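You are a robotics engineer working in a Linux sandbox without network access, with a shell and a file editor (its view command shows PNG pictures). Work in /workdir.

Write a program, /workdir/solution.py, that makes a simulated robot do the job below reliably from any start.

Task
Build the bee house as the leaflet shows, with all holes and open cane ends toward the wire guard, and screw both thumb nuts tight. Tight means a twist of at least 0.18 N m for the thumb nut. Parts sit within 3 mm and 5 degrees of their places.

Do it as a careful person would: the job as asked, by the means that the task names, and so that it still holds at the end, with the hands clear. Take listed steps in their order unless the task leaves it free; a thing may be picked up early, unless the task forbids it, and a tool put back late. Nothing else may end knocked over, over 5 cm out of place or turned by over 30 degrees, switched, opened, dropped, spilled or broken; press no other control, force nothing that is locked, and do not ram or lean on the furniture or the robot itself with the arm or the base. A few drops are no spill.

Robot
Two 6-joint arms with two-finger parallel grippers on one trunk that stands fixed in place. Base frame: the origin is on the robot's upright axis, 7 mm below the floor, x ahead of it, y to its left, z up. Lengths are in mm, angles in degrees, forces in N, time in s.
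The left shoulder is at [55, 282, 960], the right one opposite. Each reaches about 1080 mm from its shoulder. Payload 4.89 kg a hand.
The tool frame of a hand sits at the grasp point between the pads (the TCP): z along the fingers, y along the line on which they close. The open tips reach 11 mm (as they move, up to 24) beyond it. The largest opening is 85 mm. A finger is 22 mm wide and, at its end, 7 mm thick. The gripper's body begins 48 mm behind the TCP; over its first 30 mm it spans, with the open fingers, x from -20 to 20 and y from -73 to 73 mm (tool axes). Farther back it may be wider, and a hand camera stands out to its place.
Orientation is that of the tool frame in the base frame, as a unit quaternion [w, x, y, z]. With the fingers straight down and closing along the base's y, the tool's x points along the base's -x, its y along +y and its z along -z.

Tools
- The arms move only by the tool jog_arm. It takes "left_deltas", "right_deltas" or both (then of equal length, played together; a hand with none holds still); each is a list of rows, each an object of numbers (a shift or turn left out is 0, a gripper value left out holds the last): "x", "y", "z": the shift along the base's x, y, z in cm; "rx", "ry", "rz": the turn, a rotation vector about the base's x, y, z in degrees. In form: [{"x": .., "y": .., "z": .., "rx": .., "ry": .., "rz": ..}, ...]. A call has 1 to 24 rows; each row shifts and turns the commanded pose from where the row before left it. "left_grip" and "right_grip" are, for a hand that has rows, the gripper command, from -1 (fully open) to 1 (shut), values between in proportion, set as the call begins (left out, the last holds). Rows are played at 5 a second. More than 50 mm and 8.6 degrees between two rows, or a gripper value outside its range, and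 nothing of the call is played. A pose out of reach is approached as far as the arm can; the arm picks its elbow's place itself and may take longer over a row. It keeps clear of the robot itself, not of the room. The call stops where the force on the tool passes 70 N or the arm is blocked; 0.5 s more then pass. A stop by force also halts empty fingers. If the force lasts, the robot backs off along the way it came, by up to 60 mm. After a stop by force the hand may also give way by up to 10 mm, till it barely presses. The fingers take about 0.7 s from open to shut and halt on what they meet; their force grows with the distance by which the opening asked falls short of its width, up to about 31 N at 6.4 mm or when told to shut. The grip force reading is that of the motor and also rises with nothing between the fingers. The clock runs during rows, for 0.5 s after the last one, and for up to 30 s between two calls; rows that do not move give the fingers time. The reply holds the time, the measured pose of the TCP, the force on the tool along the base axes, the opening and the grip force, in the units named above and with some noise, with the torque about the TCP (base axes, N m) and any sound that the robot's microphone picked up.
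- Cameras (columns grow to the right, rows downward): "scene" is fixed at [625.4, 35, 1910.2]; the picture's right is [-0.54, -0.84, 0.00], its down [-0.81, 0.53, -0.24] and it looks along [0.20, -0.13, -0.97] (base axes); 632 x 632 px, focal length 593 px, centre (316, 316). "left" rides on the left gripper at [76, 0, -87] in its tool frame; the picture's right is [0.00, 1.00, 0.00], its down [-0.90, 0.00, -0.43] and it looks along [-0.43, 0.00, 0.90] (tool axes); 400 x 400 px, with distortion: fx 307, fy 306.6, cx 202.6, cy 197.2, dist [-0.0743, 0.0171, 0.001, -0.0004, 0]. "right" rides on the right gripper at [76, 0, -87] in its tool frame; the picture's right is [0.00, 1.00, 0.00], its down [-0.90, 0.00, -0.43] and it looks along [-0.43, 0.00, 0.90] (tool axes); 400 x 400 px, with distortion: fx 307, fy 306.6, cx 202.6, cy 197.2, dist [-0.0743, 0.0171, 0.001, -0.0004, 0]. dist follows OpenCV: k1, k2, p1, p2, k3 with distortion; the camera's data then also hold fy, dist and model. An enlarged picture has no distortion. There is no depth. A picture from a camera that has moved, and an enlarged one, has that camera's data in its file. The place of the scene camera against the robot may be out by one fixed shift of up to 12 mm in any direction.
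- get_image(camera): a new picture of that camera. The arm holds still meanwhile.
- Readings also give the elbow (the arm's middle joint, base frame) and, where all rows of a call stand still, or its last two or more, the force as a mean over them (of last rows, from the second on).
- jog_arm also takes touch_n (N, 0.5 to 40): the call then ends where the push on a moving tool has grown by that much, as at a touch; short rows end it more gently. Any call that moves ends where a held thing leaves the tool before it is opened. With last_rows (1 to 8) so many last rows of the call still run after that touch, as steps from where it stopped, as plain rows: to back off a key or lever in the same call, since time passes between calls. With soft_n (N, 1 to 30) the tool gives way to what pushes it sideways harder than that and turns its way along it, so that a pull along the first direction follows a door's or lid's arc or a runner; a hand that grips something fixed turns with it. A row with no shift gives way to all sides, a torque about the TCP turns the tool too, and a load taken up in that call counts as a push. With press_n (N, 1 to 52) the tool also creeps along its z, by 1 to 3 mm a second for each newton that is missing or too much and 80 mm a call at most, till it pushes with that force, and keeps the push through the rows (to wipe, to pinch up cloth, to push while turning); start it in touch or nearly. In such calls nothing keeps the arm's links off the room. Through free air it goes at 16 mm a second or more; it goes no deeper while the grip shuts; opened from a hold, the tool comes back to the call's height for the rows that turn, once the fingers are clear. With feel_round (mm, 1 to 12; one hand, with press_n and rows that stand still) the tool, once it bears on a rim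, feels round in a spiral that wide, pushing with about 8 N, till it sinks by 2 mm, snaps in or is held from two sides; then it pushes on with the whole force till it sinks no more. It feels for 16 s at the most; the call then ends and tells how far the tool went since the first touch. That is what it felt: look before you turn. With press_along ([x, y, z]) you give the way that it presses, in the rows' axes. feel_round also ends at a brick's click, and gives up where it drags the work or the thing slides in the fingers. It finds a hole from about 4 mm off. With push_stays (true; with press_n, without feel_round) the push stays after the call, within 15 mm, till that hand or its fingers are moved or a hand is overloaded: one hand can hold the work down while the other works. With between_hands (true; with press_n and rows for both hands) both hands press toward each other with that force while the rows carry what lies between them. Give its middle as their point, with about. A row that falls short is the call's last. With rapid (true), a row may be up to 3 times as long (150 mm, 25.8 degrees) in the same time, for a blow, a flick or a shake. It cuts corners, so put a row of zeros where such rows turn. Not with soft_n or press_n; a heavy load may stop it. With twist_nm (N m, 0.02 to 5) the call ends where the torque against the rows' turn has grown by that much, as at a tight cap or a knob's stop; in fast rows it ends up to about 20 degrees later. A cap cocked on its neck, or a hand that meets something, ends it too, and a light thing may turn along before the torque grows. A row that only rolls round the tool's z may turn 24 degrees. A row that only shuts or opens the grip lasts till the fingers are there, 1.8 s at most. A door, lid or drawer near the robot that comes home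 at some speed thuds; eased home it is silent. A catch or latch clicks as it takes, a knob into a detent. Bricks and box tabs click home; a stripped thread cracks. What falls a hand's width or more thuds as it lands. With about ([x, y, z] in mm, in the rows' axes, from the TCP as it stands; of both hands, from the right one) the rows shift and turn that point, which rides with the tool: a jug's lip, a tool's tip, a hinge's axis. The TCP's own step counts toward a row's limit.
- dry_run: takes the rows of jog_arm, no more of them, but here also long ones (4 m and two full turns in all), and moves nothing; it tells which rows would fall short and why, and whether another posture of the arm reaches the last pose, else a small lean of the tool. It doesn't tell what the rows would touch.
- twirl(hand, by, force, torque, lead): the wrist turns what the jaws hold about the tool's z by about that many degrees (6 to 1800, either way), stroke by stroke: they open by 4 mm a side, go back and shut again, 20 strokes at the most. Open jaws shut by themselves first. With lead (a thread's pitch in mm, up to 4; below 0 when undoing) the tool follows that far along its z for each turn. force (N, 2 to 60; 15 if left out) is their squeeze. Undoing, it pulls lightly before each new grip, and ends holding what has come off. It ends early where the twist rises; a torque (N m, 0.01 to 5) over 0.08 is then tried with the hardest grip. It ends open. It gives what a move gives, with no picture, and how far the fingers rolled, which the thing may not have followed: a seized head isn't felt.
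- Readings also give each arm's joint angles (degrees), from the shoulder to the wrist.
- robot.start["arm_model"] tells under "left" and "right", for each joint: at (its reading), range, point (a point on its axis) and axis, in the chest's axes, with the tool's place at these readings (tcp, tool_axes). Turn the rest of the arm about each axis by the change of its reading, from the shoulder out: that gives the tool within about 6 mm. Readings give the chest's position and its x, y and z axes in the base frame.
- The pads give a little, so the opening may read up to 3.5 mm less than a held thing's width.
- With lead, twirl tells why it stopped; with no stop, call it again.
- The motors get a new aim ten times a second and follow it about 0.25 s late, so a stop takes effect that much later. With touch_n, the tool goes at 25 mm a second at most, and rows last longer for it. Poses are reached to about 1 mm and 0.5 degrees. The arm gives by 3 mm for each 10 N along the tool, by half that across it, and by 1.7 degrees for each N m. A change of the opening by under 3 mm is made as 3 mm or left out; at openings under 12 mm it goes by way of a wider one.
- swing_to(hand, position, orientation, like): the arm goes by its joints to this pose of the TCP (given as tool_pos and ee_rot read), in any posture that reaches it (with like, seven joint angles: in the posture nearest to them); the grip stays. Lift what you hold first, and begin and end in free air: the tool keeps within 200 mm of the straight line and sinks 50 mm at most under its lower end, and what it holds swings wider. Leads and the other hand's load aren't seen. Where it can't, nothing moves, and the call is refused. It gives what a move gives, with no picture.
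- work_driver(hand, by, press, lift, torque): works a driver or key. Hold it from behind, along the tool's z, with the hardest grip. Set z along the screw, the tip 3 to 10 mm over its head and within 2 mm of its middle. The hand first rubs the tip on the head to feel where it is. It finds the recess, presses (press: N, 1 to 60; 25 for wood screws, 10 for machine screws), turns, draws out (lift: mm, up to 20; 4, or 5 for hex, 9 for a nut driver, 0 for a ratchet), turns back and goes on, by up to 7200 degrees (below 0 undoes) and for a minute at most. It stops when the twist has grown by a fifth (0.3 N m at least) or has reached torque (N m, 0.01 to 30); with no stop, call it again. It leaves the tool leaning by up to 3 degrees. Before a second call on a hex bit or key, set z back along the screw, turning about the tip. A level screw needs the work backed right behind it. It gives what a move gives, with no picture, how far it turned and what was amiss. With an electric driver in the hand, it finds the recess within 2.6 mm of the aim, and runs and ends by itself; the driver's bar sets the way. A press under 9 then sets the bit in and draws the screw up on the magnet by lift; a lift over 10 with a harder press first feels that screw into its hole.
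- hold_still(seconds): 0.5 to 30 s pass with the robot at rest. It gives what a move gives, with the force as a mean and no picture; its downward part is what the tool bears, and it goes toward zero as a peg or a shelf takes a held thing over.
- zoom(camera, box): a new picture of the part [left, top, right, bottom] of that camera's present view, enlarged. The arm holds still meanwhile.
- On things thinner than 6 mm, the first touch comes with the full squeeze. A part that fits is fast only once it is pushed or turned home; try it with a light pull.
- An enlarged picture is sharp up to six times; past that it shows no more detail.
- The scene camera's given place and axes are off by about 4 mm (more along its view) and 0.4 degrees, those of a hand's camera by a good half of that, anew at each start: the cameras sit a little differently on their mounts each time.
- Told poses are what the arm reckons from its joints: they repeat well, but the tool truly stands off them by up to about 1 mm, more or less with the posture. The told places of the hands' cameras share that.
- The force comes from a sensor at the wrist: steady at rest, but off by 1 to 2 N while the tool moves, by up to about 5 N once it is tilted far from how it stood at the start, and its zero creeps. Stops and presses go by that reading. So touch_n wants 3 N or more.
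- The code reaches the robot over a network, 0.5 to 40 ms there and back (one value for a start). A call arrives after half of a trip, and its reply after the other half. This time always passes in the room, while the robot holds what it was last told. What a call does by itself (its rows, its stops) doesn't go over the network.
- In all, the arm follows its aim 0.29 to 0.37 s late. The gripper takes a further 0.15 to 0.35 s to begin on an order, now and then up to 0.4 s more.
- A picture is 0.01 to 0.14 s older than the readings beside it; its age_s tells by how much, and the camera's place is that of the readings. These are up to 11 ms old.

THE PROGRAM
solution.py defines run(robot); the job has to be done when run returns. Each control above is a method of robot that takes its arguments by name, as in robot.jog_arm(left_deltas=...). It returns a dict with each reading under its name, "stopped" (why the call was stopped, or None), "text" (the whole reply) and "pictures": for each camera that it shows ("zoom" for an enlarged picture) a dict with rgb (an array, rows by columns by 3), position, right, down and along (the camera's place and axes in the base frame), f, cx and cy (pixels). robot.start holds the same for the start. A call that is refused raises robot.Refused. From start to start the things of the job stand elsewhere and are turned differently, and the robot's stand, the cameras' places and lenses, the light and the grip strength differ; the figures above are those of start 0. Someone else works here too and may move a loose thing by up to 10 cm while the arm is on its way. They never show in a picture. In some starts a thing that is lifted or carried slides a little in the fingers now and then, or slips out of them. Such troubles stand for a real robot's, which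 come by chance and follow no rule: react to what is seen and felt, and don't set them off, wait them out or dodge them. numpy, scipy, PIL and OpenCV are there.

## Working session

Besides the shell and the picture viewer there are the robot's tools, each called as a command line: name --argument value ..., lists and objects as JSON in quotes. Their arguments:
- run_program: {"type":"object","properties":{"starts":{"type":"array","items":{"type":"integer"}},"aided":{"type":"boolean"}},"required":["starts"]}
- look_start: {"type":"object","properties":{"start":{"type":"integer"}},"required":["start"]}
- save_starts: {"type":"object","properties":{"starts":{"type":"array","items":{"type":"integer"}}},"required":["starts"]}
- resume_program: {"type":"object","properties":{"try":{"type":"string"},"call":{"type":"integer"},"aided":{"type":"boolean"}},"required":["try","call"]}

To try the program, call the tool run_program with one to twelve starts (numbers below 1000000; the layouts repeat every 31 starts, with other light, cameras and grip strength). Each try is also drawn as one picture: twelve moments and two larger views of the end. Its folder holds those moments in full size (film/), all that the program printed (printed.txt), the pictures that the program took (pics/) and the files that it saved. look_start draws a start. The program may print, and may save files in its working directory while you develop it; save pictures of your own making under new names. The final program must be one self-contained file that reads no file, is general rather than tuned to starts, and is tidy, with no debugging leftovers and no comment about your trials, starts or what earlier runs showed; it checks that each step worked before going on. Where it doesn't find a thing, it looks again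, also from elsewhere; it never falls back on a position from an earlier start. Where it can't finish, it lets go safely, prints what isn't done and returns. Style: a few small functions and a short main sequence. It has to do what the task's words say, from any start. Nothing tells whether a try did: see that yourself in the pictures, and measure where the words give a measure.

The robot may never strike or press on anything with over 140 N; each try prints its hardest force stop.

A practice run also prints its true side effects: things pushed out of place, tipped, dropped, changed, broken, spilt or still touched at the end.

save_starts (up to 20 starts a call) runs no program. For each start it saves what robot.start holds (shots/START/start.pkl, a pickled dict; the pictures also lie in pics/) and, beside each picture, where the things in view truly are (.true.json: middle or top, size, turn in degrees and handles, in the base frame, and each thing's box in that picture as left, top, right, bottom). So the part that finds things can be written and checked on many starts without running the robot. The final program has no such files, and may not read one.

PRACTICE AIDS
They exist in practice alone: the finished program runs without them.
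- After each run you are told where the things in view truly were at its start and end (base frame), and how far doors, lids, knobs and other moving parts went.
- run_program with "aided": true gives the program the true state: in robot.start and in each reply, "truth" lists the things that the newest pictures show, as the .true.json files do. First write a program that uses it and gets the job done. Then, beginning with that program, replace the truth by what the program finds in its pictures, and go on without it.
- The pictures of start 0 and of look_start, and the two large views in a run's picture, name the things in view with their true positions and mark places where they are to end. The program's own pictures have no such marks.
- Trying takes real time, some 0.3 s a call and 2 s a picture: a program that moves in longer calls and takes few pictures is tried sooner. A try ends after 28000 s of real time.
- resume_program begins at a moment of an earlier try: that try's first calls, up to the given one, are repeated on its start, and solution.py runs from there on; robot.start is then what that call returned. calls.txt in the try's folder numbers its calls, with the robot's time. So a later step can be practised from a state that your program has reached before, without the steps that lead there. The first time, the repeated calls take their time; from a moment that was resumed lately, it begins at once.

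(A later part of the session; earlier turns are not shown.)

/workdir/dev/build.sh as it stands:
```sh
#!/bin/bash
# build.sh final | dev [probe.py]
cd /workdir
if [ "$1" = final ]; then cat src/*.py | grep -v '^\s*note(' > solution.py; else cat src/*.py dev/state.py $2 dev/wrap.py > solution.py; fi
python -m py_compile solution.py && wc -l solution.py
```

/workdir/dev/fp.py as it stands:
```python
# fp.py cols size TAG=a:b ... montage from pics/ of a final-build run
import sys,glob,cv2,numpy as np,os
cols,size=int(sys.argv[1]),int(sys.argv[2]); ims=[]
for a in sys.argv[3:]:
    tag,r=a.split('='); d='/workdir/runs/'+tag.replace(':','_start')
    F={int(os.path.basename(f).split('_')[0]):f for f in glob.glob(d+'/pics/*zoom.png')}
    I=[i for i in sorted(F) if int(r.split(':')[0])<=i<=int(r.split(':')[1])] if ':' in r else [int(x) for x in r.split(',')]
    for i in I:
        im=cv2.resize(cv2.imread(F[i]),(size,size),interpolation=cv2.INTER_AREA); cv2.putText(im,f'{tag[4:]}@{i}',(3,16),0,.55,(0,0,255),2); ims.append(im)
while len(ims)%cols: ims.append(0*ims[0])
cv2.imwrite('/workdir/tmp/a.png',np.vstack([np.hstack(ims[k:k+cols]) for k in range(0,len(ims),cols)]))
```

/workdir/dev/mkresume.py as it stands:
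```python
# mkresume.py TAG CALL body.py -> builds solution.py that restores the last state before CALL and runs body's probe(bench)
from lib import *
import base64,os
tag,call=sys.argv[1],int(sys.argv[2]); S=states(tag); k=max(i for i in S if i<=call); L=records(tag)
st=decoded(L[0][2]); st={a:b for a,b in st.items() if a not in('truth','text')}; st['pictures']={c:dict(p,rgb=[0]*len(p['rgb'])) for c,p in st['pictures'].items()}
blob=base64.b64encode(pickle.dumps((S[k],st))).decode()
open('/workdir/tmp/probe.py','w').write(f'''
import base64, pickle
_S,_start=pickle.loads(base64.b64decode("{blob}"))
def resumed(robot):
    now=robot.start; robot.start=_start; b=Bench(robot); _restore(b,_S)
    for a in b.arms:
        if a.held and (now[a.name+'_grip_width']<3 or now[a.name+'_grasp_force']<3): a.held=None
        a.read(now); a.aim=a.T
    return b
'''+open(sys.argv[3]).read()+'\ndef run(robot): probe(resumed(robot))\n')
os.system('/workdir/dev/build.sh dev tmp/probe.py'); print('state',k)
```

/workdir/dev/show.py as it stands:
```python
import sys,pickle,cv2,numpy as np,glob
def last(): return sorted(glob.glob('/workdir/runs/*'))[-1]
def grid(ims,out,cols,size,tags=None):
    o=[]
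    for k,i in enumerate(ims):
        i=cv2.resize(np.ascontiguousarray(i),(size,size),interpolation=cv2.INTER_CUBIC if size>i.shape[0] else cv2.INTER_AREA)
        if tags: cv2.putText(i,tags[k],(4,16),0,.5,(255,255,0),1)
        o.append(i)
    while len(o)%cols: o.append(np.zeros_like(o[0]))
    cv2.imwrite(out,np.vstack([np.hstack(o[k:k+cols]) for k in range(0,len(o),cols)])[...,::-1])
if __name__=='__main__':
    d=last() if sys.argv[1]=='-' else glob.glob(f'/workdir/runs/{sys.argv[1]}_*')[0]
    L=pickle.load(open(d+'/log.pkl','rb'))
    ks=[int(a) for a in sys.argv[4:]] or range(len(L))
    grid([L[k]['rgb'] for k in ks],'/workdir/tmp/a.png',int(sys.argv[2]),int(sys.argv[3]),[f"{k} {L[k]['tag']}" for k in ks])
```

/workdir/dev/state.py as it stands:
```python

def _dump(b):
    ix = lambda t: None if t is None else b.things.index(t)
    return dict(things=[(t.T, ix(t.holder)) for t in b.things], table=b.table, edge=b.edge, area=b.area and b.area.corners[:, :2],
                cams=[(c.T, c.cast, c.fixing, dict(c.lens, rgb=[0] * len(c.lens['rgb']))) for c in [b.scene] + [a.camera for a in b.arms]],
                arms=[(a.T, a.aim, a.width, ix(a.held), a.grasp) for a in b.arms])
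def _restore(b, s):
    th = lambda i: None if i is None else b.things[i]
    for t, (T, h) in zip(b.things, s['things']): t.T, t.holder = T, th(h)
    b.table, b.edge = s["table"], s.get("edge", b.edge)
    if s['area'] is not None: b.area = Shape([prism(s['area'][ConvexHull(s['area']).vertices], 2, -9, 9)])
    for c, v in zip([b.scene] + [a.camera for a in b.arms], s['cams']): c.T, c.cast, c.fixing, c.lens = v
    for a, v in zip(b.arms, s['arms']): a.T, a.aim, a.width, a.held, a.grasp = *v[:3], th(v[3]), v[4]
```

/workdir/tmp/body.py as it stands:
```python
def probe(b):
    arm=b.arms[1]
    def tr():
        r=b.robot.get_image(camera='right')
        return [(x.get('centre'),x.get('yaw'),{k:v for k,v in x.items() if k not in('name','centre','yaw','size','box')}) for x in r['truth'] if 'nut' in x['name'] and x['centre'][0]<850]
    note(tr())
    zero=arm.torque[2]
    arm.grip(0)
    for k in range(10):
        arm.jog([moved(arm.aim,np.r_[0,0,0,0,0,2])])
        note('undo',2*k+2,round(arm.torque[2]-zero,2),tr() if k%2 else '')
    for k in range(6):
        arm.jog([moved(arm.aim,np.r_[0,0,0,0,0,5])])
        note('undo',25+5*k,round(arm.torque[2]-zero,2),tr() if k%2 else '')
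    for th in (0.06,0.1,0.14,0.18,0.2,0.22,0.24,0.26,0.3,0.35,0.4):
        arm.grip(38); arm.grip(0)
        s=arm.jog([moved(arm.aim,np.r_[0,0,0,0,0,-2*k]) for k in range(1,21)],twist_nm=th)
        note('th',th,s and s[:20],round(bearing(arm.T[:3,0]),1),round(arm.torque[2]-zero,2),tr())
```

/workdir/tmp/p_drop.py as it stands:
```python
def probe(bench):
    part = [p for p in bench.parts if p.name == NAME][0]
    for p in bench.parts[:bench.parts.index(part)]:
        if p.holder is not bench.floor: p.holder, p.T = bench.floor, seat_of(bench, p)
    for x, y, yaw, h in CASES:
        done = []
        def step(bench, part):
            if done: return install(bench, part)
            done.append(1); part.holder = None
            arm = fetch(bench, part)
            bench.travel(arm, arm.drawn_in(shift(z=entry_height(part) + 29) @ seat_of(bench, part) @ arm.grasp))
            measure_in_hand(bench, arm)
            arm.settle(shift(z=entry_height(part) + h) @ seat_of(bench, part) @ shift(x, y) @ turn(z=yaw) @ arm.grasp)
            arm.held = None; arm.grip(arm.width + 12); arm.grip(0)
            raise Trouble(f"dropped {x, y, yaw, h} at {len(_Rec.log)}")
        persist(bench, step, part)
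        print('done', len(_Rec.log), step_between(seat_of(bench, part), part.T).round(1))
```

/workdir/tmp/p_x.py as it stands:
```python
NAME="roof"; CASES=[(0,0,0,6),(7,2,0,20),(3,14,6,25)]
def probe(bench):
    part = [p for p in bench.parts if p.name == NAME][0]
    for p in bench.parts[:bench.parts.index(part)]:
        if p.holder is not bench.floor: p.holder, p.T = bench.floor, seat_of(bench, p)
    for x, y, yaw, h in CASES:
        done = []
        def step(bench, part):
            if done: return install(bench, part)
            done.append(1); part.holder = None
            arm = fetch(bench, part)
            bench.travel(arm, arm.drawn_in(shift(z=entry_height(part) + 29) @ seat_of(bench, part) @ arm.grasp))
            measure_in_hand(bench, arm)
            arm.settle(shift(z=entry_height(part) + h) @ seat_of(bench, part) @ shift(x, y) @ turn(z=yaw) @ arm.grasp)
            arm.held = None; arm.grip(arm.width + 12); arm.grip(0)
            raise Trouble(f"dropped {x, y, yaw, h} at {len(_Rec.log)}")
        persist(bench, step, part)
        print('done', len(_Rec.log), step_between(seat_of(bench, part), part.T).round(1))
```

resume_program --try "033_start255" --call 456

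```text
start 255: the program ran to its end; ended at 1407 s after 119 calls; force stops 0; side effects: none; picture: runs/036_start255/film.png
truly, at the start (base frame, mm): bee house floor middle [896.0, -34.0, 824.0], turned 94.0 degrees; nest tray middle [808.0, 194.0, 758.0], turned -84.0 degrees; drilled block middle [877.0, -548.0, 753.0], turned 23.0 degrees; drilled block middle [738.0, -403.0, 753.0], turned -131.0 degrees; nest tray middle [954.0, 211.0, 751.0], turned -84.0 degrees; thick bamboo cane middle [687.0, -4.0, 751.0], turned -81.0 degrees; thick bamboo cane middle [698.0, -69.0, 751.0], turned -81.0 degrees; thick bamboo cane middle [708.0, -134.0, 751.0], turned 99.0 degrees; thick bamboo cane middle [719.0, -203.0, 751.0], turned -81.0 degrees; nest tray middle [685.0, 200.0, 748.0], turned -82.0 degrees; thin bamboo cane middle [682.0, 26.0, 748.0], turned -81.0 degrees; thin bamboo cane middle [693.0, -39.0, 748.0], turned 99.0 degrees; thin bamboo cane middle [703.0, -104.0, 748.0], turned -81.0 degrees; thin bamboo cane middle [714.0, -170.0, 748.0], turned -81.0 degrees; thin bamboo cane middle [724.0, -235.0, 748.0], turned -81.0 degrees; back panel middle [940.0, 417.0, 797.0], turned -7.0 degrees
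truly, at the end (base frame, mm): bee house floor middle [853.0, -34.0, 824.0], turned 106.0 degrees; nest tray middle [852.0, -34.0, 782.0], turned -74.0 degrees; nest tray middle [853.0, -33.0, 819.0], turned -74.0 degrees; thick bamboo cane middle [857.0, -49.0, 821.0], turned -74.0 degrees; nest tray middle [853.0, -34.0, 846.0], turned -74.0 degrees; thin bamboo cane middle [860.0, -62.0, 848.0], turned -73.0 degrees; thin bamboo cane middle [870.0, -90.0, 848.0], turned -74.0 degrees; back panel middle [909.0, -18.0, 803.0], turned -74.0 degrees; wire guard middle [797.0, -50.0, 803.0], turned -74.0 degrees; bee house roof middle [852.0, -33.0, 880.0], turned -74.0 degrees; thumb nut middle [754.0, -317.0, 743.0], turned -70.0 degrees; thumb nut middle [767.0, -490.0, 743.0], turned 20.0 degrees; cane board middle [703.0, -105.0, 741.0], turned -81.0 degrees; leaflet middle [1180.0, -93.0, 868.0], turned -82.0 degrees
At the roof: dropped (0, 0, 0, 6) at 17.
done 27 [-0.4  0.6  0.3  0.1  0.3 -0.2]
At the roof: dropped (7, 2, 0, 20) at 47.
done 75 [-0.  -0.7  0.2 -0.  -0.  -0.2]
At the roof: dropped (3, 14, 6, 25) at 92.
done 119 [ 0.6 -0.7  0.2 -0.  -0.  -0.1]
real 244 s, cpu 37 s, calls 119
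```

```bash
cd /workdir; grep -v "settled\|gripped" runs/036_start255/out.txt | cut -c1-170; python dev/fp.py 7 260 036:255=0:999; (echo 'NAME="blue tray"; CASES=[(0,0,0,4),(7,2,0,12),(3,12,6,15)]'; cat tmp/p_drop.py) > tmp/p_x.py; cd dev; python mkresume.py 033:255 267 ../tmp/p_x.py
```

```text
[0 1111s] direct roof right 2.5 [ 2.65  0.   55.    0.   12.    0.  ]
[5 1127s] confirm floor 0.76 [-0.75  1.12 -0.04  0.02 -0.08  0.1 ] 0.4
[7 1132s] confirm roof 0.93 [-0.23 -0.16 -0.63 -0.01  0.02 -0.  ] 0.4
[9 1137s] lowered 24 left 0.0 [ 0.1 -0.4 -0.5] [0.05 0.01 0.01]
[13 1147s] recheck roof 0.88 0 [ 0.  0.  0.  0. -0.  0.]
[17 1153s] TROUBLE roof dropped (0, 0, 0, 6) at 17 [852.07 -34.05 939.33]
[22 1164s] FIND roof scene 0.15 [945  18   0   0   0 -74] 0.68 [852 -33 120   0   0 -74]
[27 1180s] either [0.84]
[27 1180s] inspect roof right 0.84 [851.59 -33.3  122.69  -0.12   0.09 -74.17] True
[27 1180s] seated? roof [-0.71 -0.19  0.26 -0.22  0.2  -0.24]
[27 1180s] direct roof left 1.6 [ -5.18   0.    55.66   0.   -24.     0.  ]
[32 1203s] confirm roof 0.9 [ 0.72 -1.1   0.37 -0.02 -0.07 -0.1 ] 0.4
[34 1207s] lowered 24 left 0.2 [-0.7 -0.7  1.2] [ 0.17 -0.11  0.08]
[38 1215s] recheck roof 0.86 0 [ 0. -0.  0. -0.  0.  0.]
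[47 1227s] TROUBLE roof dropped (7, 2, 0, 20) at 47 [855.66 -39.62 953.29]
[52 1238s] FIND roof scene 0.16 [968  31   0   0   0 -73] 0.70 [856 -38 174   0   0 -74]
[57 1258s] either [0.9]
[57 1258s] inspect roof right 0.9 [854.72 -38.7  177.15  -0.24   0.08 -73.51] True
[57 1258s] seated? roof [ 5.54  1.4  54.7  -0.3   0.13  0.42]
[57 1258s] direct roof left 2.1 [-20.18   0.    55.66   0.   -24.     0.  ]
[62 1281s] confirm roof 0.84 [ 0.49 -0.43  0.45 -0.02 -0.08 -0.1 ] 0.4
[64 1285s] lowered 24 left 0.1 [-1.3 -0.8  0.7] [ 0.14 -0.19  0.1 ]
[68 1293s] recheck roof 0.87 0 [ 0.  0.  0. -0. -0. -0.]
[71 1300s] lowered 60.599999999999994 left 3.3 [-0.6 -0.3  3.1] [0.1  0.   0.06]
[75 1305s] seated? roof [ 0.7  -0.24  0.22 -0.   -0.01 -0.16]
[75 1305s] direct roof left 1.9 [-17.65   0.    55.     0.   -12.     0.  ]
[77 1309s] confirm roof 0.88 [-0.19  0.52  0.36  0.03  0.08 -0.02] 0.4
[79 1314s] lowered 24 left -0.1 [-0.5 -0.3  0.7] [ 0.04 -0.07  0.04]
[83 1322s] recheck roof 0.89 0 [ 0.  0.  0. -0.  0. -0.]
[92 1334s] TROUBLE roof dropped (3, 14, 6, 25) at 92 [865.99 -32.73 957.89]
[97 1345s] FIND roof scene 0.12 [957  46   0   0   0 -63] 0.88 [867 -27 163 -18  11 -63]
[102 1362s] either [0.89]
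[102 1362s] inspect roof right 0.89 [865.82 -28.05 166.73 -17.82  10.7  -62.8 ] True
[102 1362s] seated? roof [ -1.66  15.    44.29 -19.74  -1.85  10.41]
[102 1362s] direct roof left 2.7 [ -7.48   0.    55.17   0.   -36.     0.  ]
[107 1384s] confirm roof 0.9 [ 1.02 -1.71  0.14  0.04 -0.13  0.  ] 0.4
[109 1388s] lowered 24 left 0.0 [-1.3  0.2  1.1] [ 0.12 -0.19  0.14]
[113 1396s] recheck roof 0.71 0.81 [-1.39  0.01 -0.02 -0.   -0.07  0.02]
[115 1403s] lowered 60.599999999999994 left 3.5 [-1.5 -0.1 -1.1] [ 0.2  -0.06  0.13]
[119 1407s] seated? roof [ 0.83  0.44  0.2  -0.   -0.01 -0.11]
2004 solution.py
state 265
```

View /workdir/tmp/a.png

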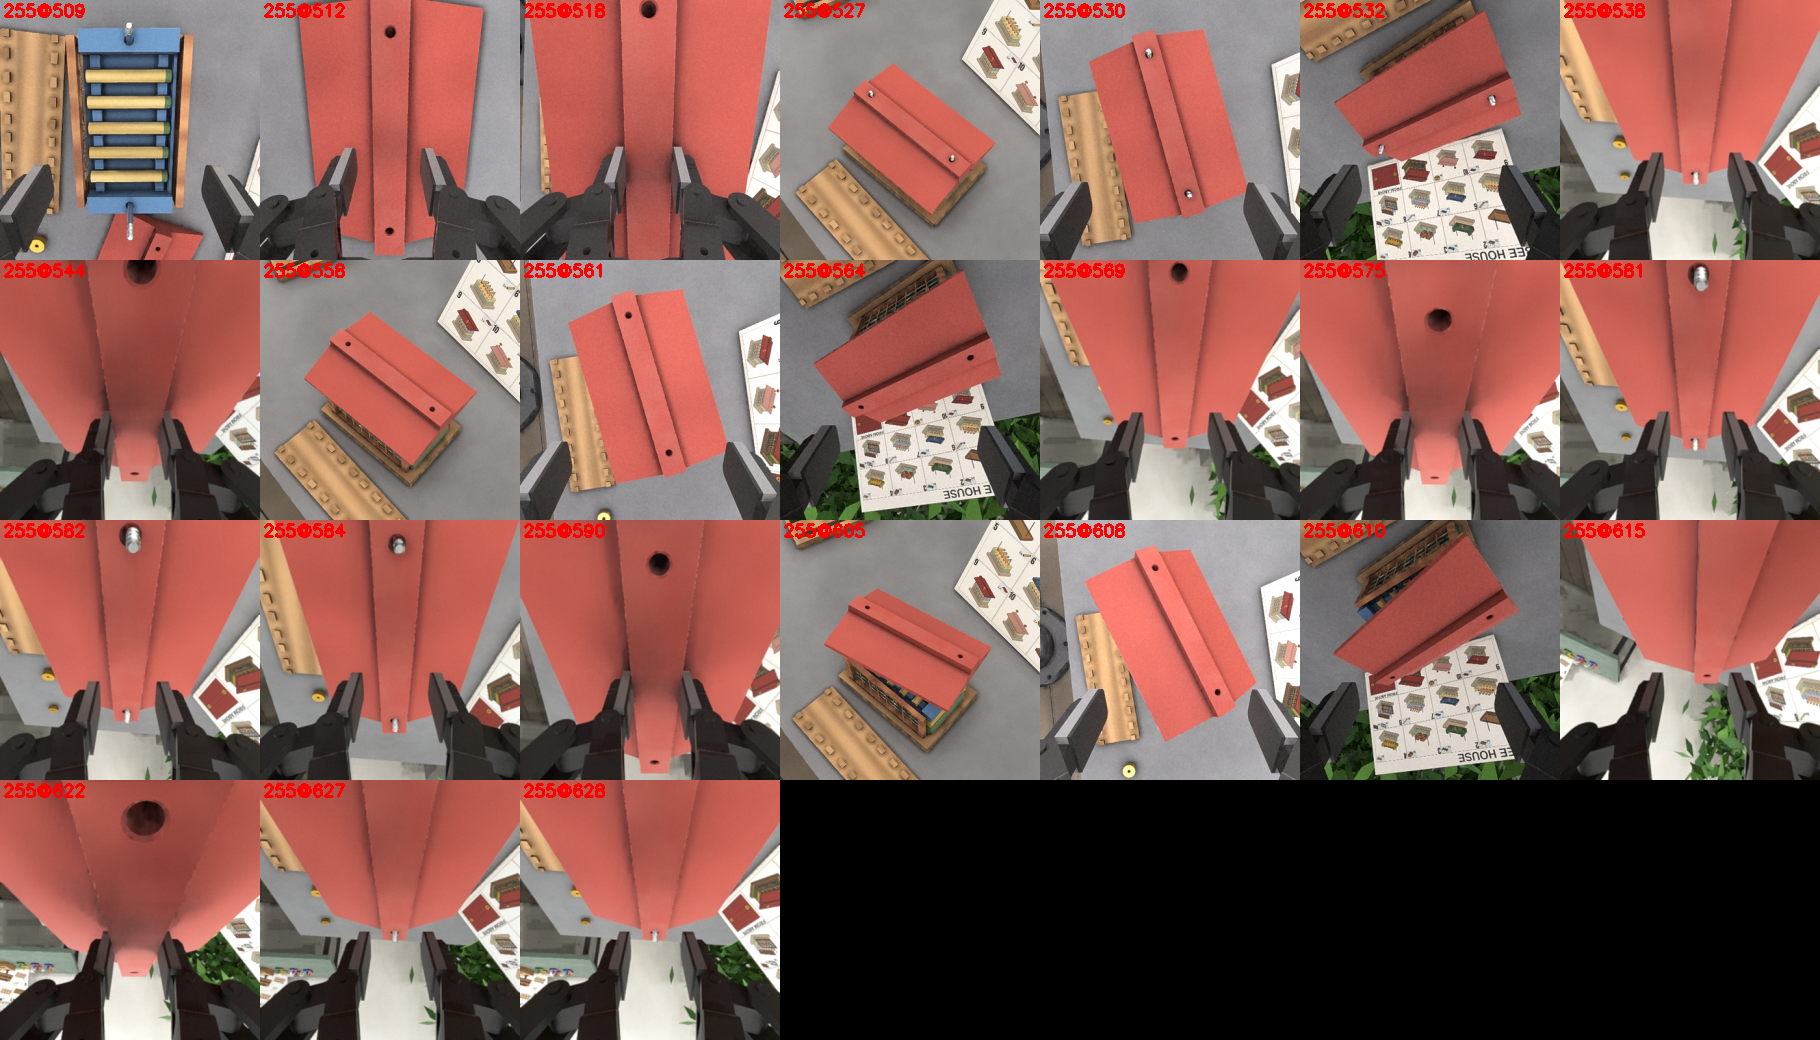

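resume_program --try "033_start255" --call 266

```text
start 255: the simulator could not run this start; take another
```

```bash
cd /workdir; grep "direct blue\|direct yellow" runs/033_start256/out.txt | cut -c1-80; ls runs | tail -3; C=$(grep -m1 "direct blue" runs/033_start256/out.txt | sed 's/^\[\([0-9]*\).*/\1/'); echo $C; cd dev; python mkresume.py 033:256 $C ../tmp/p_x.py
```

```text
[126 346s] direct yellow tray left 1.7 [-91.   -17.39  36.62  18.82 -18.82  88.5
[244 630s] direct blue tray right 1.6 [-91.   -17.39  36.62  18.82 -18.82  88.56
035_start255
036_start255
037_start255
244
2004 solution.py
state 242
```

resume_program --try "033_start256" --call 244

```text
start 256: the program ran to its end; ended at 1978 s after 411 calls; force stops 0; side effects: none; picture: runs/038_start256/film.png
truly, at the start (base frame, mm): bee house floor middle [920.0, -38.0, 838.0], turned -67.0 degrees; nest tray middle [831.0, 208.0, 772.0], turned -82.0 degrees; drilled block middle [800.0, -416.0, 767.0], turned 55.0 degrees; drilled block middle [873.0, -544.0, 767.0], turned -139.0 degrees; nest tray middle [962.0, 247.0, 765.0], turned -81.0 degrees; thick bamboo cane middle [731.0, -50.0, 764.0], turned -86.0 degrees; thick bamboo cane middle [735.0, -116.0, 764.0], turned -86.0 degrees; thick bamboo cane middle [740.0, -181.0, 764.0], turned 94.0 degrees; thick bamboo cane middle [745.0, -251.0, 764.0], turned -86.0 degrees; nest tray middle [696.0, 172.0, 762.0], turned -75.0 degrees; thin bamboo cane middle [729.0, -20.0, 762.0], turned -86.0 degrees; thin bamboo cane middle [733.0, -85.0, 762.0], turned 94.0 degrees; thin bamboo cane middle [738.0, -151.0, 762.0], turned -86.0 degrees; thin bamboo cane middle [742.0, -217.0, 762.0], turned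 -86.0 degrees; thin bamboo cane middle [747.0, -283.0, 762.0], turned -86.0 degrees; back panel middle [761.0, 397.0, 811.0], turned 14.0 degrees
truly, at the end (base frame, mm): bee house floor middle [910.0, -38.0, 838.0], turned -56.0 degrees; nest tray middle [909.0, -38.0, 796.0], turned -56.0 degrees; drilled block middle [889.0, -8.0, 799.0], turned -56.0 degrees; drilled block middle [930.0, -68.0, 799.0], turned -56.0 degrees; nest tray middle [909.0, -38.0, 833.0], turned -56.0 degrees; thick bamboo cane middle [918.0, -53.0, 834.0], turned -56.0 degrees; thick bamboo cane middle [895.0, -26.0, 834.0], turned -56.0 degrees; thick bamboo cane middle [938.0, -83.0, 834.0], turned -56.0 degrees; thick bamboo cane middle [876.0, 4.0, 835.0], turned -56.0 degrees; nest tray middle [915.0, 89.0, 836.0], turned 41.0 degrees; thin bamboo cane middle [729.0, -19.0, 762.0], turned -86.0 degrees; thin bamboo cane middle [733.0, -85.0, 762.0], turned 94.0 degrees; thin bamboo cane middle [738.0, -151.0, 762.0], turned -86.0 degrees; thin bamboo cane middle [742.0, -216.0, 762.0], turned -86.0 degrees; thin bamboo cane middle [747.0, -282.0, 762.0], turned -86.0 degrees; back panel middle [761.0, 397.0, 811.0], turned 14.0 degrees
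At the blue tray: dropped (0, 0, 0, 4) at 14.
done 24 [ 1.   0.2 -0.3  0.2 -0.3 -0.1]
At the blue tray: dropped (7, 2, 0, 12) at 36.
done 72 [-0.   0.2 -0.   0.   0.   0.1]
At the blue tray: dropped (3, 12, 6, 15) at 87.
At the blue tray: the blue tray can't be found.
At the blue tray: the blue tray can't be found.
At the blue tray: the blue tray can't be found.
At the blue tray: the blue tray can't be found.
At the blue tray: the blue tray can't be found.
", line 1967, in probe
    persist(bench, step, part)
    ~~~~~~~^^^^^^^^^^^^^^^^^^^
  File "solution.py", line 1905, in persist
    raise Trouble(f"every attempt at the {thing.name} failed")
<run_path>.Trouble: every attempt at the blue tray failed

real 1644 s, cpu 324 s, calls 411
```

```bash
cd /workdir; grep -v "settled\|gripped" runs/038_start256/out.txt | cut -c1-170 | head -70; ls runs/038_start256/pics | grep zoom.png | head -40 | tr '\n' ' '; python dev/fp.py 7 260 038:256=0:440
```

```text
[0 630s] direct blue tray right 1.6 [-91.   -17.39  36.62  18.82 -18.82  88.56]
[3 640s] confirm floor 0.65 [-0.19 -0.22 -0.29 -0.12  0.03 -0.02] 0.4
[5 646s] confirm blue tray 0.84 [ 0.3  -0.83 -0.35  0.    0.02 -0.07] 0.71
[7 650s] lowered 24 left 0.3 [-0.1  0.  -0.3] [0.02 0.   0.03]
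[11 660s] recheck blue tray 0.72 0.72 [-0.03  0.02 -0.03  0.1   0.05  0.01]
[14 665s] TROUBLE blue tray dropped (0, 0, 0, 4) at 14 [909.82 -37.88 942.1 ]
[19 677s] FIND blue tray scene 0.06 [980  11   0   0   0 -34] 0.58 [911 -37  98   0   0 -56]
[24 693s] either [0.75 0.6  0.6  0.75]
[24 693s] inspect blue tray right 0.75 [910.93 -37.6   97.23   0.12  -0.05 -55.6 ] True
[24 693s] seated? blue tray [ 0.35  0.95 -0.33  0.31 -0.01 -0.07]
[24 693s] direct blue tray right 1.8 [ 91.   -17.39  36.62  18.82 -18.82  88.56]
[27 717s] confirm blue tray 0.83 [-0.61 -0.19  0.13  0.04  0.01 -0.05] 0.67
[29 721s] lowered 24 left 0.2 [1.  0.3 0.1] [-0.05  0.15  0.03]
[33 729s] recheck blue tray 0.79 0.77 [ 0.02  0.48 -0.33  0.18 -0.06  0.  ]
[36 734s] TROUBLE blue tray dropped (7, 2, 0, 12) at 36 [915.44 -42.24 949.83]
[41 745s] FIND blue tray scene 0.46 [1025  -11    0    0    0  -59] 0.82 [1018  -14   22  -17    5  -61]
[46 759s] either [0.85 0.73 0.73 0.85]
[46 759s] inspect blue tray left 0.85 [1018.34  -13.27   21.59  -16.71    5.31  -60.98] True
[51 792s] either [0.64]
[51 792s] inspect floor right 0.64 [910.28 -38.04  -0.44  -0.16   0.11 -55.82] True
[56 808s] either [0.85 0.72 0.72 0.85]
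[56 808s] inspect blue tray left 0.85 [1018.45  -13.36   21.59  -16.71    5.31  -60.97] True
[56 808s] seated? blue tray [ 40.33 103.28 -75.62 -16.26  -3.    -5.57]
[56 808s] direct blue tray left 4.2 [-91.   -31.79  36.08  28.19 -28.19  86.76]
[58 814s] confirm floor 0.51 [-0.01  0.29  1.2  -0.01 -0.04  0.11] 0.4
[60 818s] confirm blue tray 0.78 [-0.07 -0.35  0.07  0.02  0.   -0.01] 0.7
[62 822s] lowered 24 left -0.1 [-0.1  0.5  0.1] [-0.14  0.06 -0.02]
[66 831s] recheck blue tray 0.73 0.74 [ 0.04  0.41 -0.16  0.04  0.05  0.07]
[68 838s] lowered 85.6 left 2.0 [1.2 1.6 2.5] [-0.14  0.06 -0.01]
[72 844s] seated? blue tray [-0.16  0.1  -0.02  0.    0.    0.06]
[72 844s] direct blue tray right 2.3 [-91.    -7.79  36.08  28.19 -28.19  86.76]
[77 859s] confirm blue tray 0.79 [ 0.06 -0.95 -1.67 -0.02  0.03 -0.07] 0.64
[80 865s] lowered 24 left -0.4 [0.4 0.6 0.6] [-0.08  0.11  0.03]
[84 873s] recheck blue tray 0.71 0.71 [-0.03  0.19 -0.16  0.1   0.08  0.  ]
[87 878s] TROUBLE blue tray dropped (3, 12, 6, 15) at 87 [921.94 -33.54 955.59]
[92 890s] FIND blue tray scene 0.11 [898 145   0   0   0 -52] 0.08 [897 144   2  -2   2 -51]
[93 890s] FIND blue tray scene 0.00 [   0    0 -749    0    0    0] -0.05 [   0    0 -749    0    0    0]
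[96 899s] FIND blue tray right 0.13 [948 206   0   0   0 -69] 0.13 [938 200  -7  -9  -4 -57]
[101 914s] FIND blue tray left 0.19 [970  71   0   0   0 -40] 0.16 [962  66   6  -3   1 -48]
[106 929s] FIND blue tray right 0.00 [   0    0 -749    0    0    0] -0.05 [   0    0 -749    0    0    0]
[111 942s] FIND blue tray left 0.19 [997  86   0   0   0 -27] 0.13 [1068   67   -3    1   -1  -48]
[116 956s] FIND blue tray right 0.00 [   0    0 -749    0    0    0] -0.05 [   0    0 -749    0    0    0]
[121 970s] FIND blue tray left 0.34 [ 945   75    0    0    0 -100] 0.33 [946  70   5   1   6 -91]
[126 983s] either [0. 0. 0. 0.]
[126 983s] inspect blue tray left 0.0 [ 904.56   61.53   14.02  -31.82   21.13 -124.38] False
[132 1016s] either [0. 0. 0. 0.]
[132 1016s] inspect blue tray left 0.0 [892.75  80.99  -4.58  10.24  66.03 -49.93] False
[136 1046s] FIND blue tray right 0.00 [   0    0 -749    0    0    0] -0.05 [   0    0 -749    0    0    0]
[139 1056s] FIND blue tray left 0.00 [   0    0 -749    0    0    0] -0.05 [   0    0 -749    0    0    0]
[143 1068s] FIND blue tray right 0.00 [   0    0 -749    0    0    0] -0.05 [   0    0 -749    0    0    0]
[145 1072s] FIND blue tray right 0.00 [   0    0 -749    0    0    0] -0.05 [   0    0 -749    0    0    0]
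[149 1084s] FIND blue tray left 0.00 [   0    0 -749    0    0    0] -0.05 [   0    0 -749    0    0    0]
[151 1089s] FIND blue tray left 0.00 [   0    0 -749    0    0    0] -0.05 [   0    0 -749    0    0    0]
[151 1089s] TROUBLE blue tray the blue tray can't be found [921.94 -33.54 955.59]
[155 1098s] FIND blue tray scene 0.11 [898 145   0   0   0 -51] 0.09 [898 145   0  -2   2 -51]
[156 1098s] FIND blue tray scene 0.00 [   0    0 -749    0    0    0] -0.05 [   0    0 -749    0    0    0]
[159 1107s] FIND blue tray right 0.12 [949 214   0   0   0 -58] 0.12 [945 194  -6  -9  -5 -66]
[164 1122s] FIND blue tray left 0.22 [970  71   0   0   0 -40] 0.15 [968  71   3   3   0 -40]
[168 1135s] either [0. 0. 0. 0.]
[168 1135s] inspect blue tray left 0.0 [935.58  88.3  -51.49  14.11  43.22 -52.3 ] False
[173 1167s] FIND blue tray right 0.00 [   0    0 -749    0    0    0] -0.05 [   0    0 -749    0    0    0]
[178 1181s] FIND blue tray left 0.20 [1100   21    0    0    0  -47] 0.17 [1046   49    1    1   -1  -21]
[183 1195s] FIND blue tray right 0.00 [   0    0 -749    0    0    0] -0.05 [   0    0 -749    0    0    0]
[188 1208s] FIND blue tray left 0.39 [948  66   0   0   0 -93] 0.37 [948  67  -1   0   2 -93]
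[193 1222s] either [0. 0. 0. 0.]
[193 1222s] inspect blue tray left 0.0 [891.14  59.09   5.18  17.07  55.16 -57.63] False
[199 1253s] either [0. 0. 0. 0.]
[199 1253s] inspect blue tray left 0.0 [882.06  80.49   4.14  21.49  56.75 -53.64] False
[203 1283s] FIND blue tray right 0.00 [   0    0 -749    0    0    0] -0.05 [   0    0 -749    0    0    0]
[206 1293s] FIND blue tray left 0.00 [   0    0 -749    0    0    0] -0.05 [   0    0 -749    0    0    0]
286_zoom.png 288_zoom.png 295_zoom.png 303_zoom.png 306_zoom.png 309_zoom.png 312_zoom.png 318_zoom.png 327_zoom.png 330_zoom.png 332_zoom.png 338_zoom.png 343_zoom.png 345_zoom.png 347_zoom.png 354_zoom.png 359_zoom.png 360_zoom.png 365_zoom.png 373_zoom.png 381_zoom.png 382_zoom.png 385_zoom.png 390_zoom.png 396_zoom.png 401_zoom.png 406_zoom.png 412_zoom.png 414_zoom.png 417_zoom.png 420_zoom.png 423_zoom.png 428_zoom.png 431_zoom.png 435_zoom.png 437_zoom.png 441_zoom.png 443_zoom.png 448_zoom.png 449_zoom.png 
```

View /workdir/tmp/a.png

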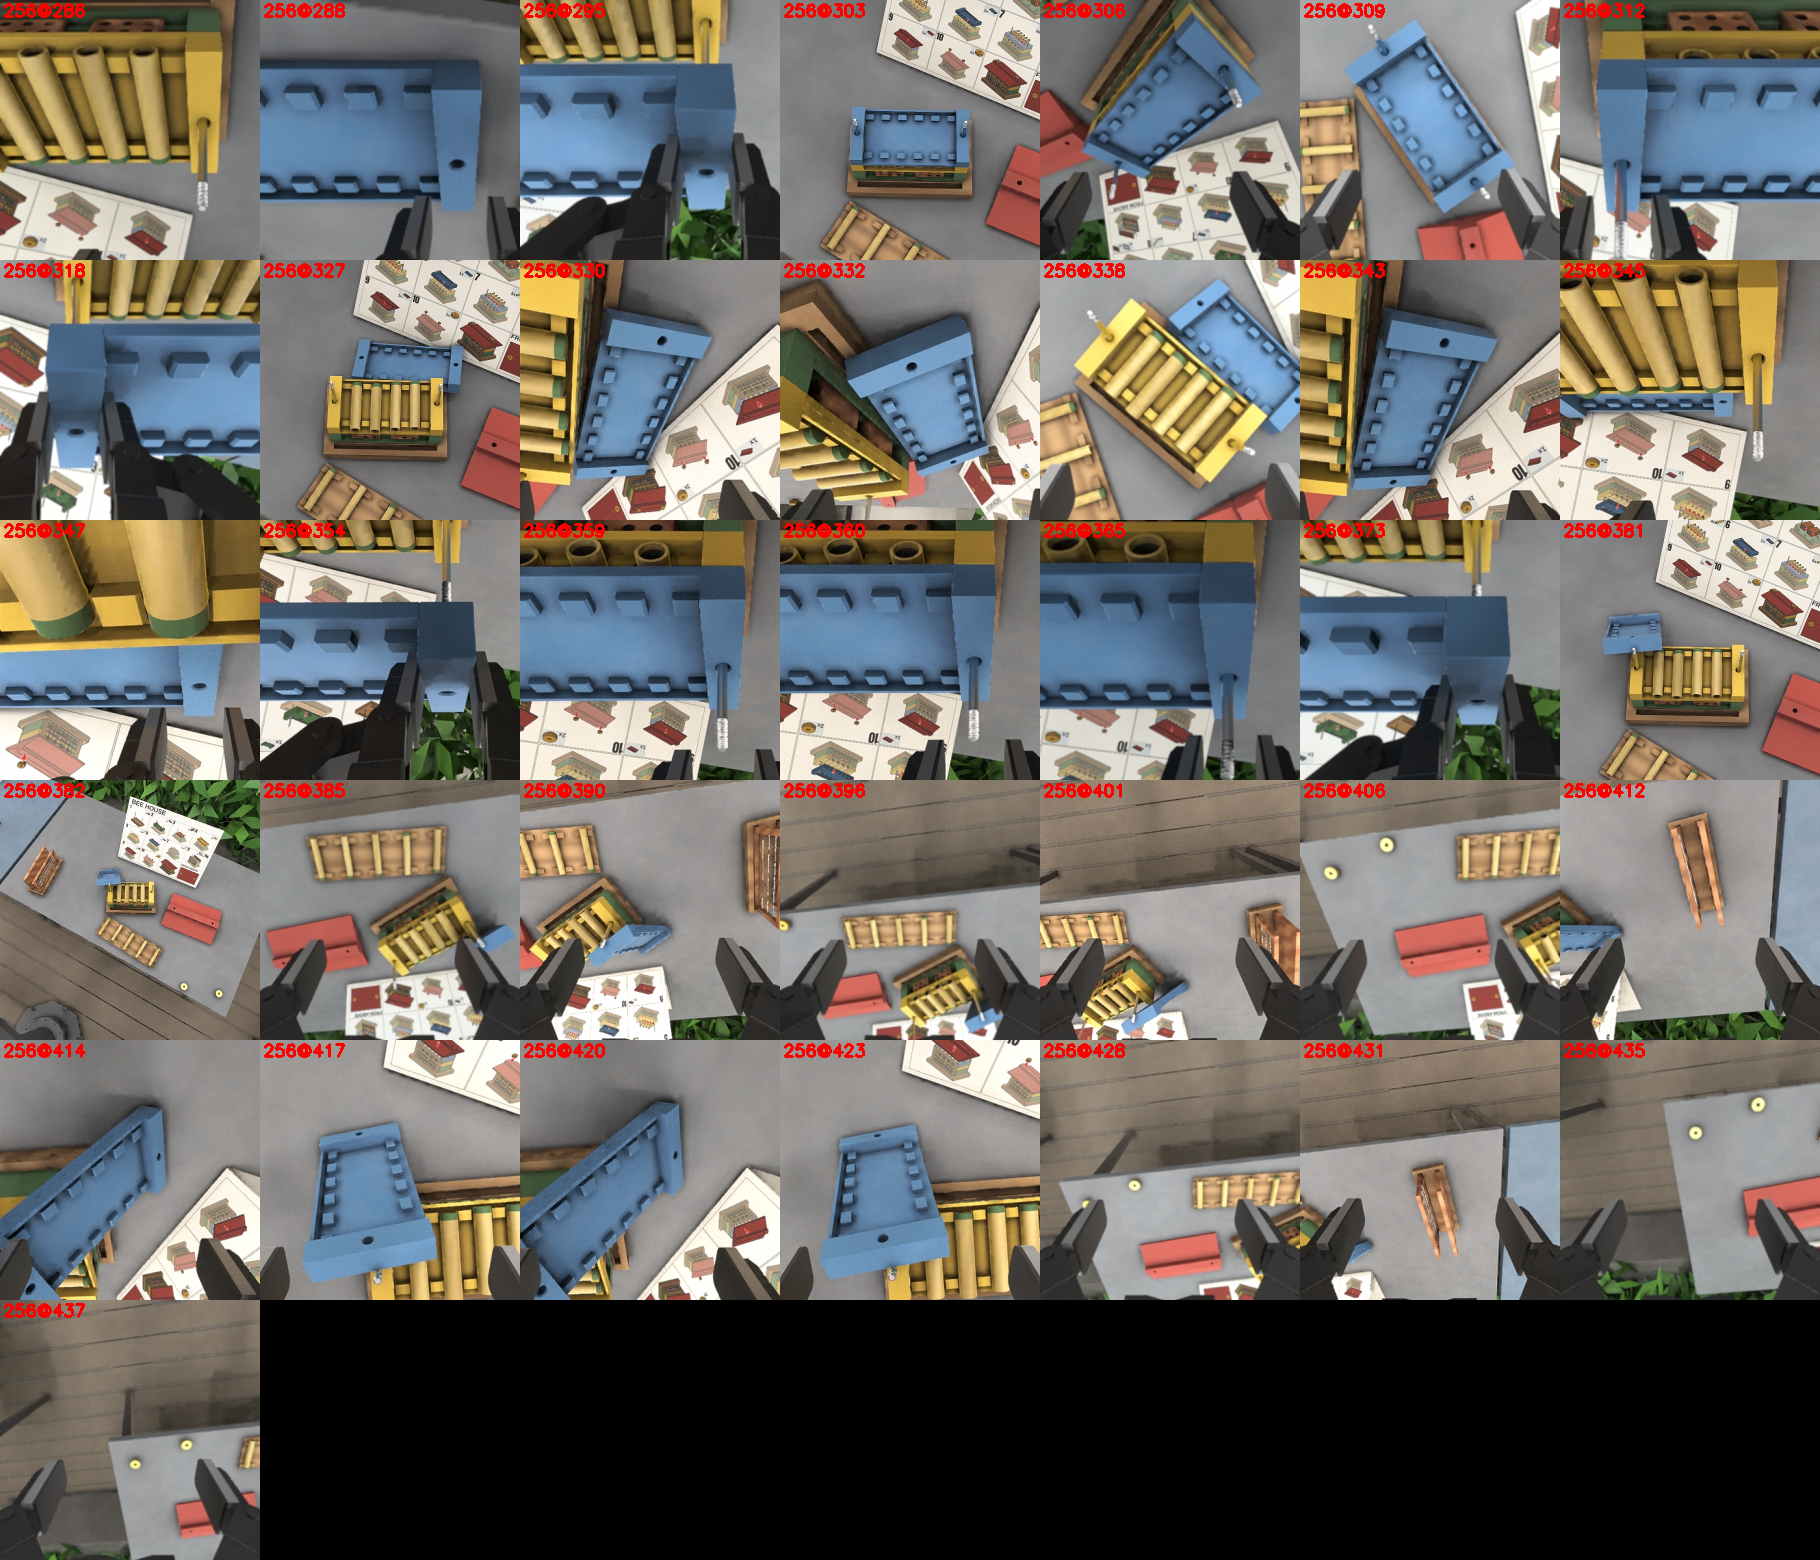

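```bash
cd /workdir; grep -n "is_level\|\.rests" src/*.py | cut -c1-170; cat dev/lib.py | head -60
```

```text
src/20_kit.py:36:        self.rests = [shift(z=-placed(T, shape.corners)[:, 2].min()) @ T for T in (UPRIGHT, *rests)]
src/40_arm.py:64:def is_level(T):
src/40_arm.py:71:    return T @ shift(z=-distance) if is_level(T) else shift(z=distance) @ T
src/40_arm.py:182:        if is_level(self.aim):
src/55_survey.py:61:             for stacked in {False, loose} for rest in thing.rests]
src/55_survey.py:190:            merit = search_table(view, bench.lot(thing), thing.rests[0], bench.table)
src/60_plan.py:115:                        and (not is_level(T) or bench.route(arm, arm.home, short_of(T, 2 * PICK_RISE), 85, obstacles))):
src/60_plan.py:172:    return min(part.rests, key=lambda rest: norm((part.T @ part.twins - rest)[:, 2, :3], axis=1).min())
src/60_plan.py:177:    upright, lying = part.rests[0], rest_of(part)
src/60_plan.py:181:    for rest in part.rests[1:]:
src/60_plan.py:269:        T = bench.edge @ shift(PANEL_TOP - OVERHANG, y, bench.table) @ turn(z=-90) @ panel.rests[1]
import sys,glob,pickle,time; sys.path.insert(0,'/workdir/dev')
exec(compile(''.join(open(f).read() for f in sorted(glob.glob('/workdir/src/*.py'))),'/workdir/tmp/all.py','exec'))
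open('/workdir/tmp/all.py','w').write(''.join(open(f).read() for f in sorted(glob.glob('/workdir/src/*.py'))))
from tr import truth; from mont import load
from show import grid as tiles, last
np.set_printoptions(suppress=True,precision=2,linewidth=200)
def overlay(view,things,size=800):
    k=size/view.size[0]; im=cv2.resize(view.image,(size,size),interpolation=cv2.INTER_CUBIC).clip(0,255).astype('u1')
    for t in things:
        if t.T is None: continue
        s=Sight(view,t)
        if len(s.edges)<3: continue
        s.match(.8)
        for q,h in zip(view.pixels(placed(t.T,s.edges[:,:3]))[0],s.hits()): cv2.circle(im,tuple((((q+.5)*k-.5)*16).astype(int)),20,(0,255,255) if h else (255,0,255),-1,cv2.LINE_AA,4)
    return im
def note(*a): print(*a)
def rundir(tag):
    if tag=='-': return last()
    return sorted(glob.glob(f'/workdir/runs/{tag}'.replace(':','_start')) or glob.glob(f'/workdir/runs/{tag}_*') or glob.glob(f'/workdir/runs/*_{tag}'))[-1]
def records(tag):
    out=[]
    with open(rundir(tag)+'/rec.pkl','rb') as f:
        while True:
            try: out.append(pickle.load(f))
            except EOFError: return out
def decoded(r): return dict(r,pictures={c:dict(p,rgb=cv2.imdecode(p['rgb'],1)) for c,p in r['pictures'].items()})
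class End(BaseException): pass
class Replay:
    class Refused(Exception): pass
    def __init__(s,tag,stop=None):
        s.L=records(tag); s.start=decoded(s.L[0][2]); s.i=0; s.stop=stop or len(s.L)-1
    def __getattr__(s,n):
        def call(**k):
            if s.i>=s.stop: raise End
            s.i+=1
            if s.L[s.i][0]!=n: print('diverged at',s.i,n,s.L[s.i][0]); raise End
            return decoded(s.L[s.i][2])
        return call
def all_views(tag,only=None):
    r=Replay(tag); b=Bench(r); out=[]; TR=[]
    for i,(n,k,rep) in enumerate(r.L):
        for x in rep.get('truth') or []:
            if not any(y['name']==x['name'] and y['centre']==x['centre'] for y in TR): TR.append(x)
        if 'left_tool_pos' in rep:
            for a in b.arms: a.read(rep)
        if n=='zoom' and (only is None or i in only):
            cam={'scene':b.scene,'left':b.arms[0].camera,'right':b.arms[1].camera}[k['camera']]
            v=View(decoded(rep)['pictures']['zoom'],cam,b.things+[x for a in b.arms for x in a.bodies()]); v.i=i
            if cam.arm: v.tool,v.w=cam.arm.T,cam.arm.width
            out.append(v)
    return b,out,TR
def vec(T): return np.r_[T[:3,3],turn_of(T)]
def layout(s):
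    class R: start=load(s)
    b=Bench(R); TR=truth(s); used=[]
    for t in b.things: t.T=None
    for t in b.things:
        for x in TR:
            if t.name.split()[-1] in x['name'] and abs(x['size'][2]-(t.shape.high-t.shape.low)[2])<1.6 and x not in used:
                used.append(x); t.T=shift(*x['centre'])@turn(z=x['yaw'])@shift(*-t.shape.middle); break
```

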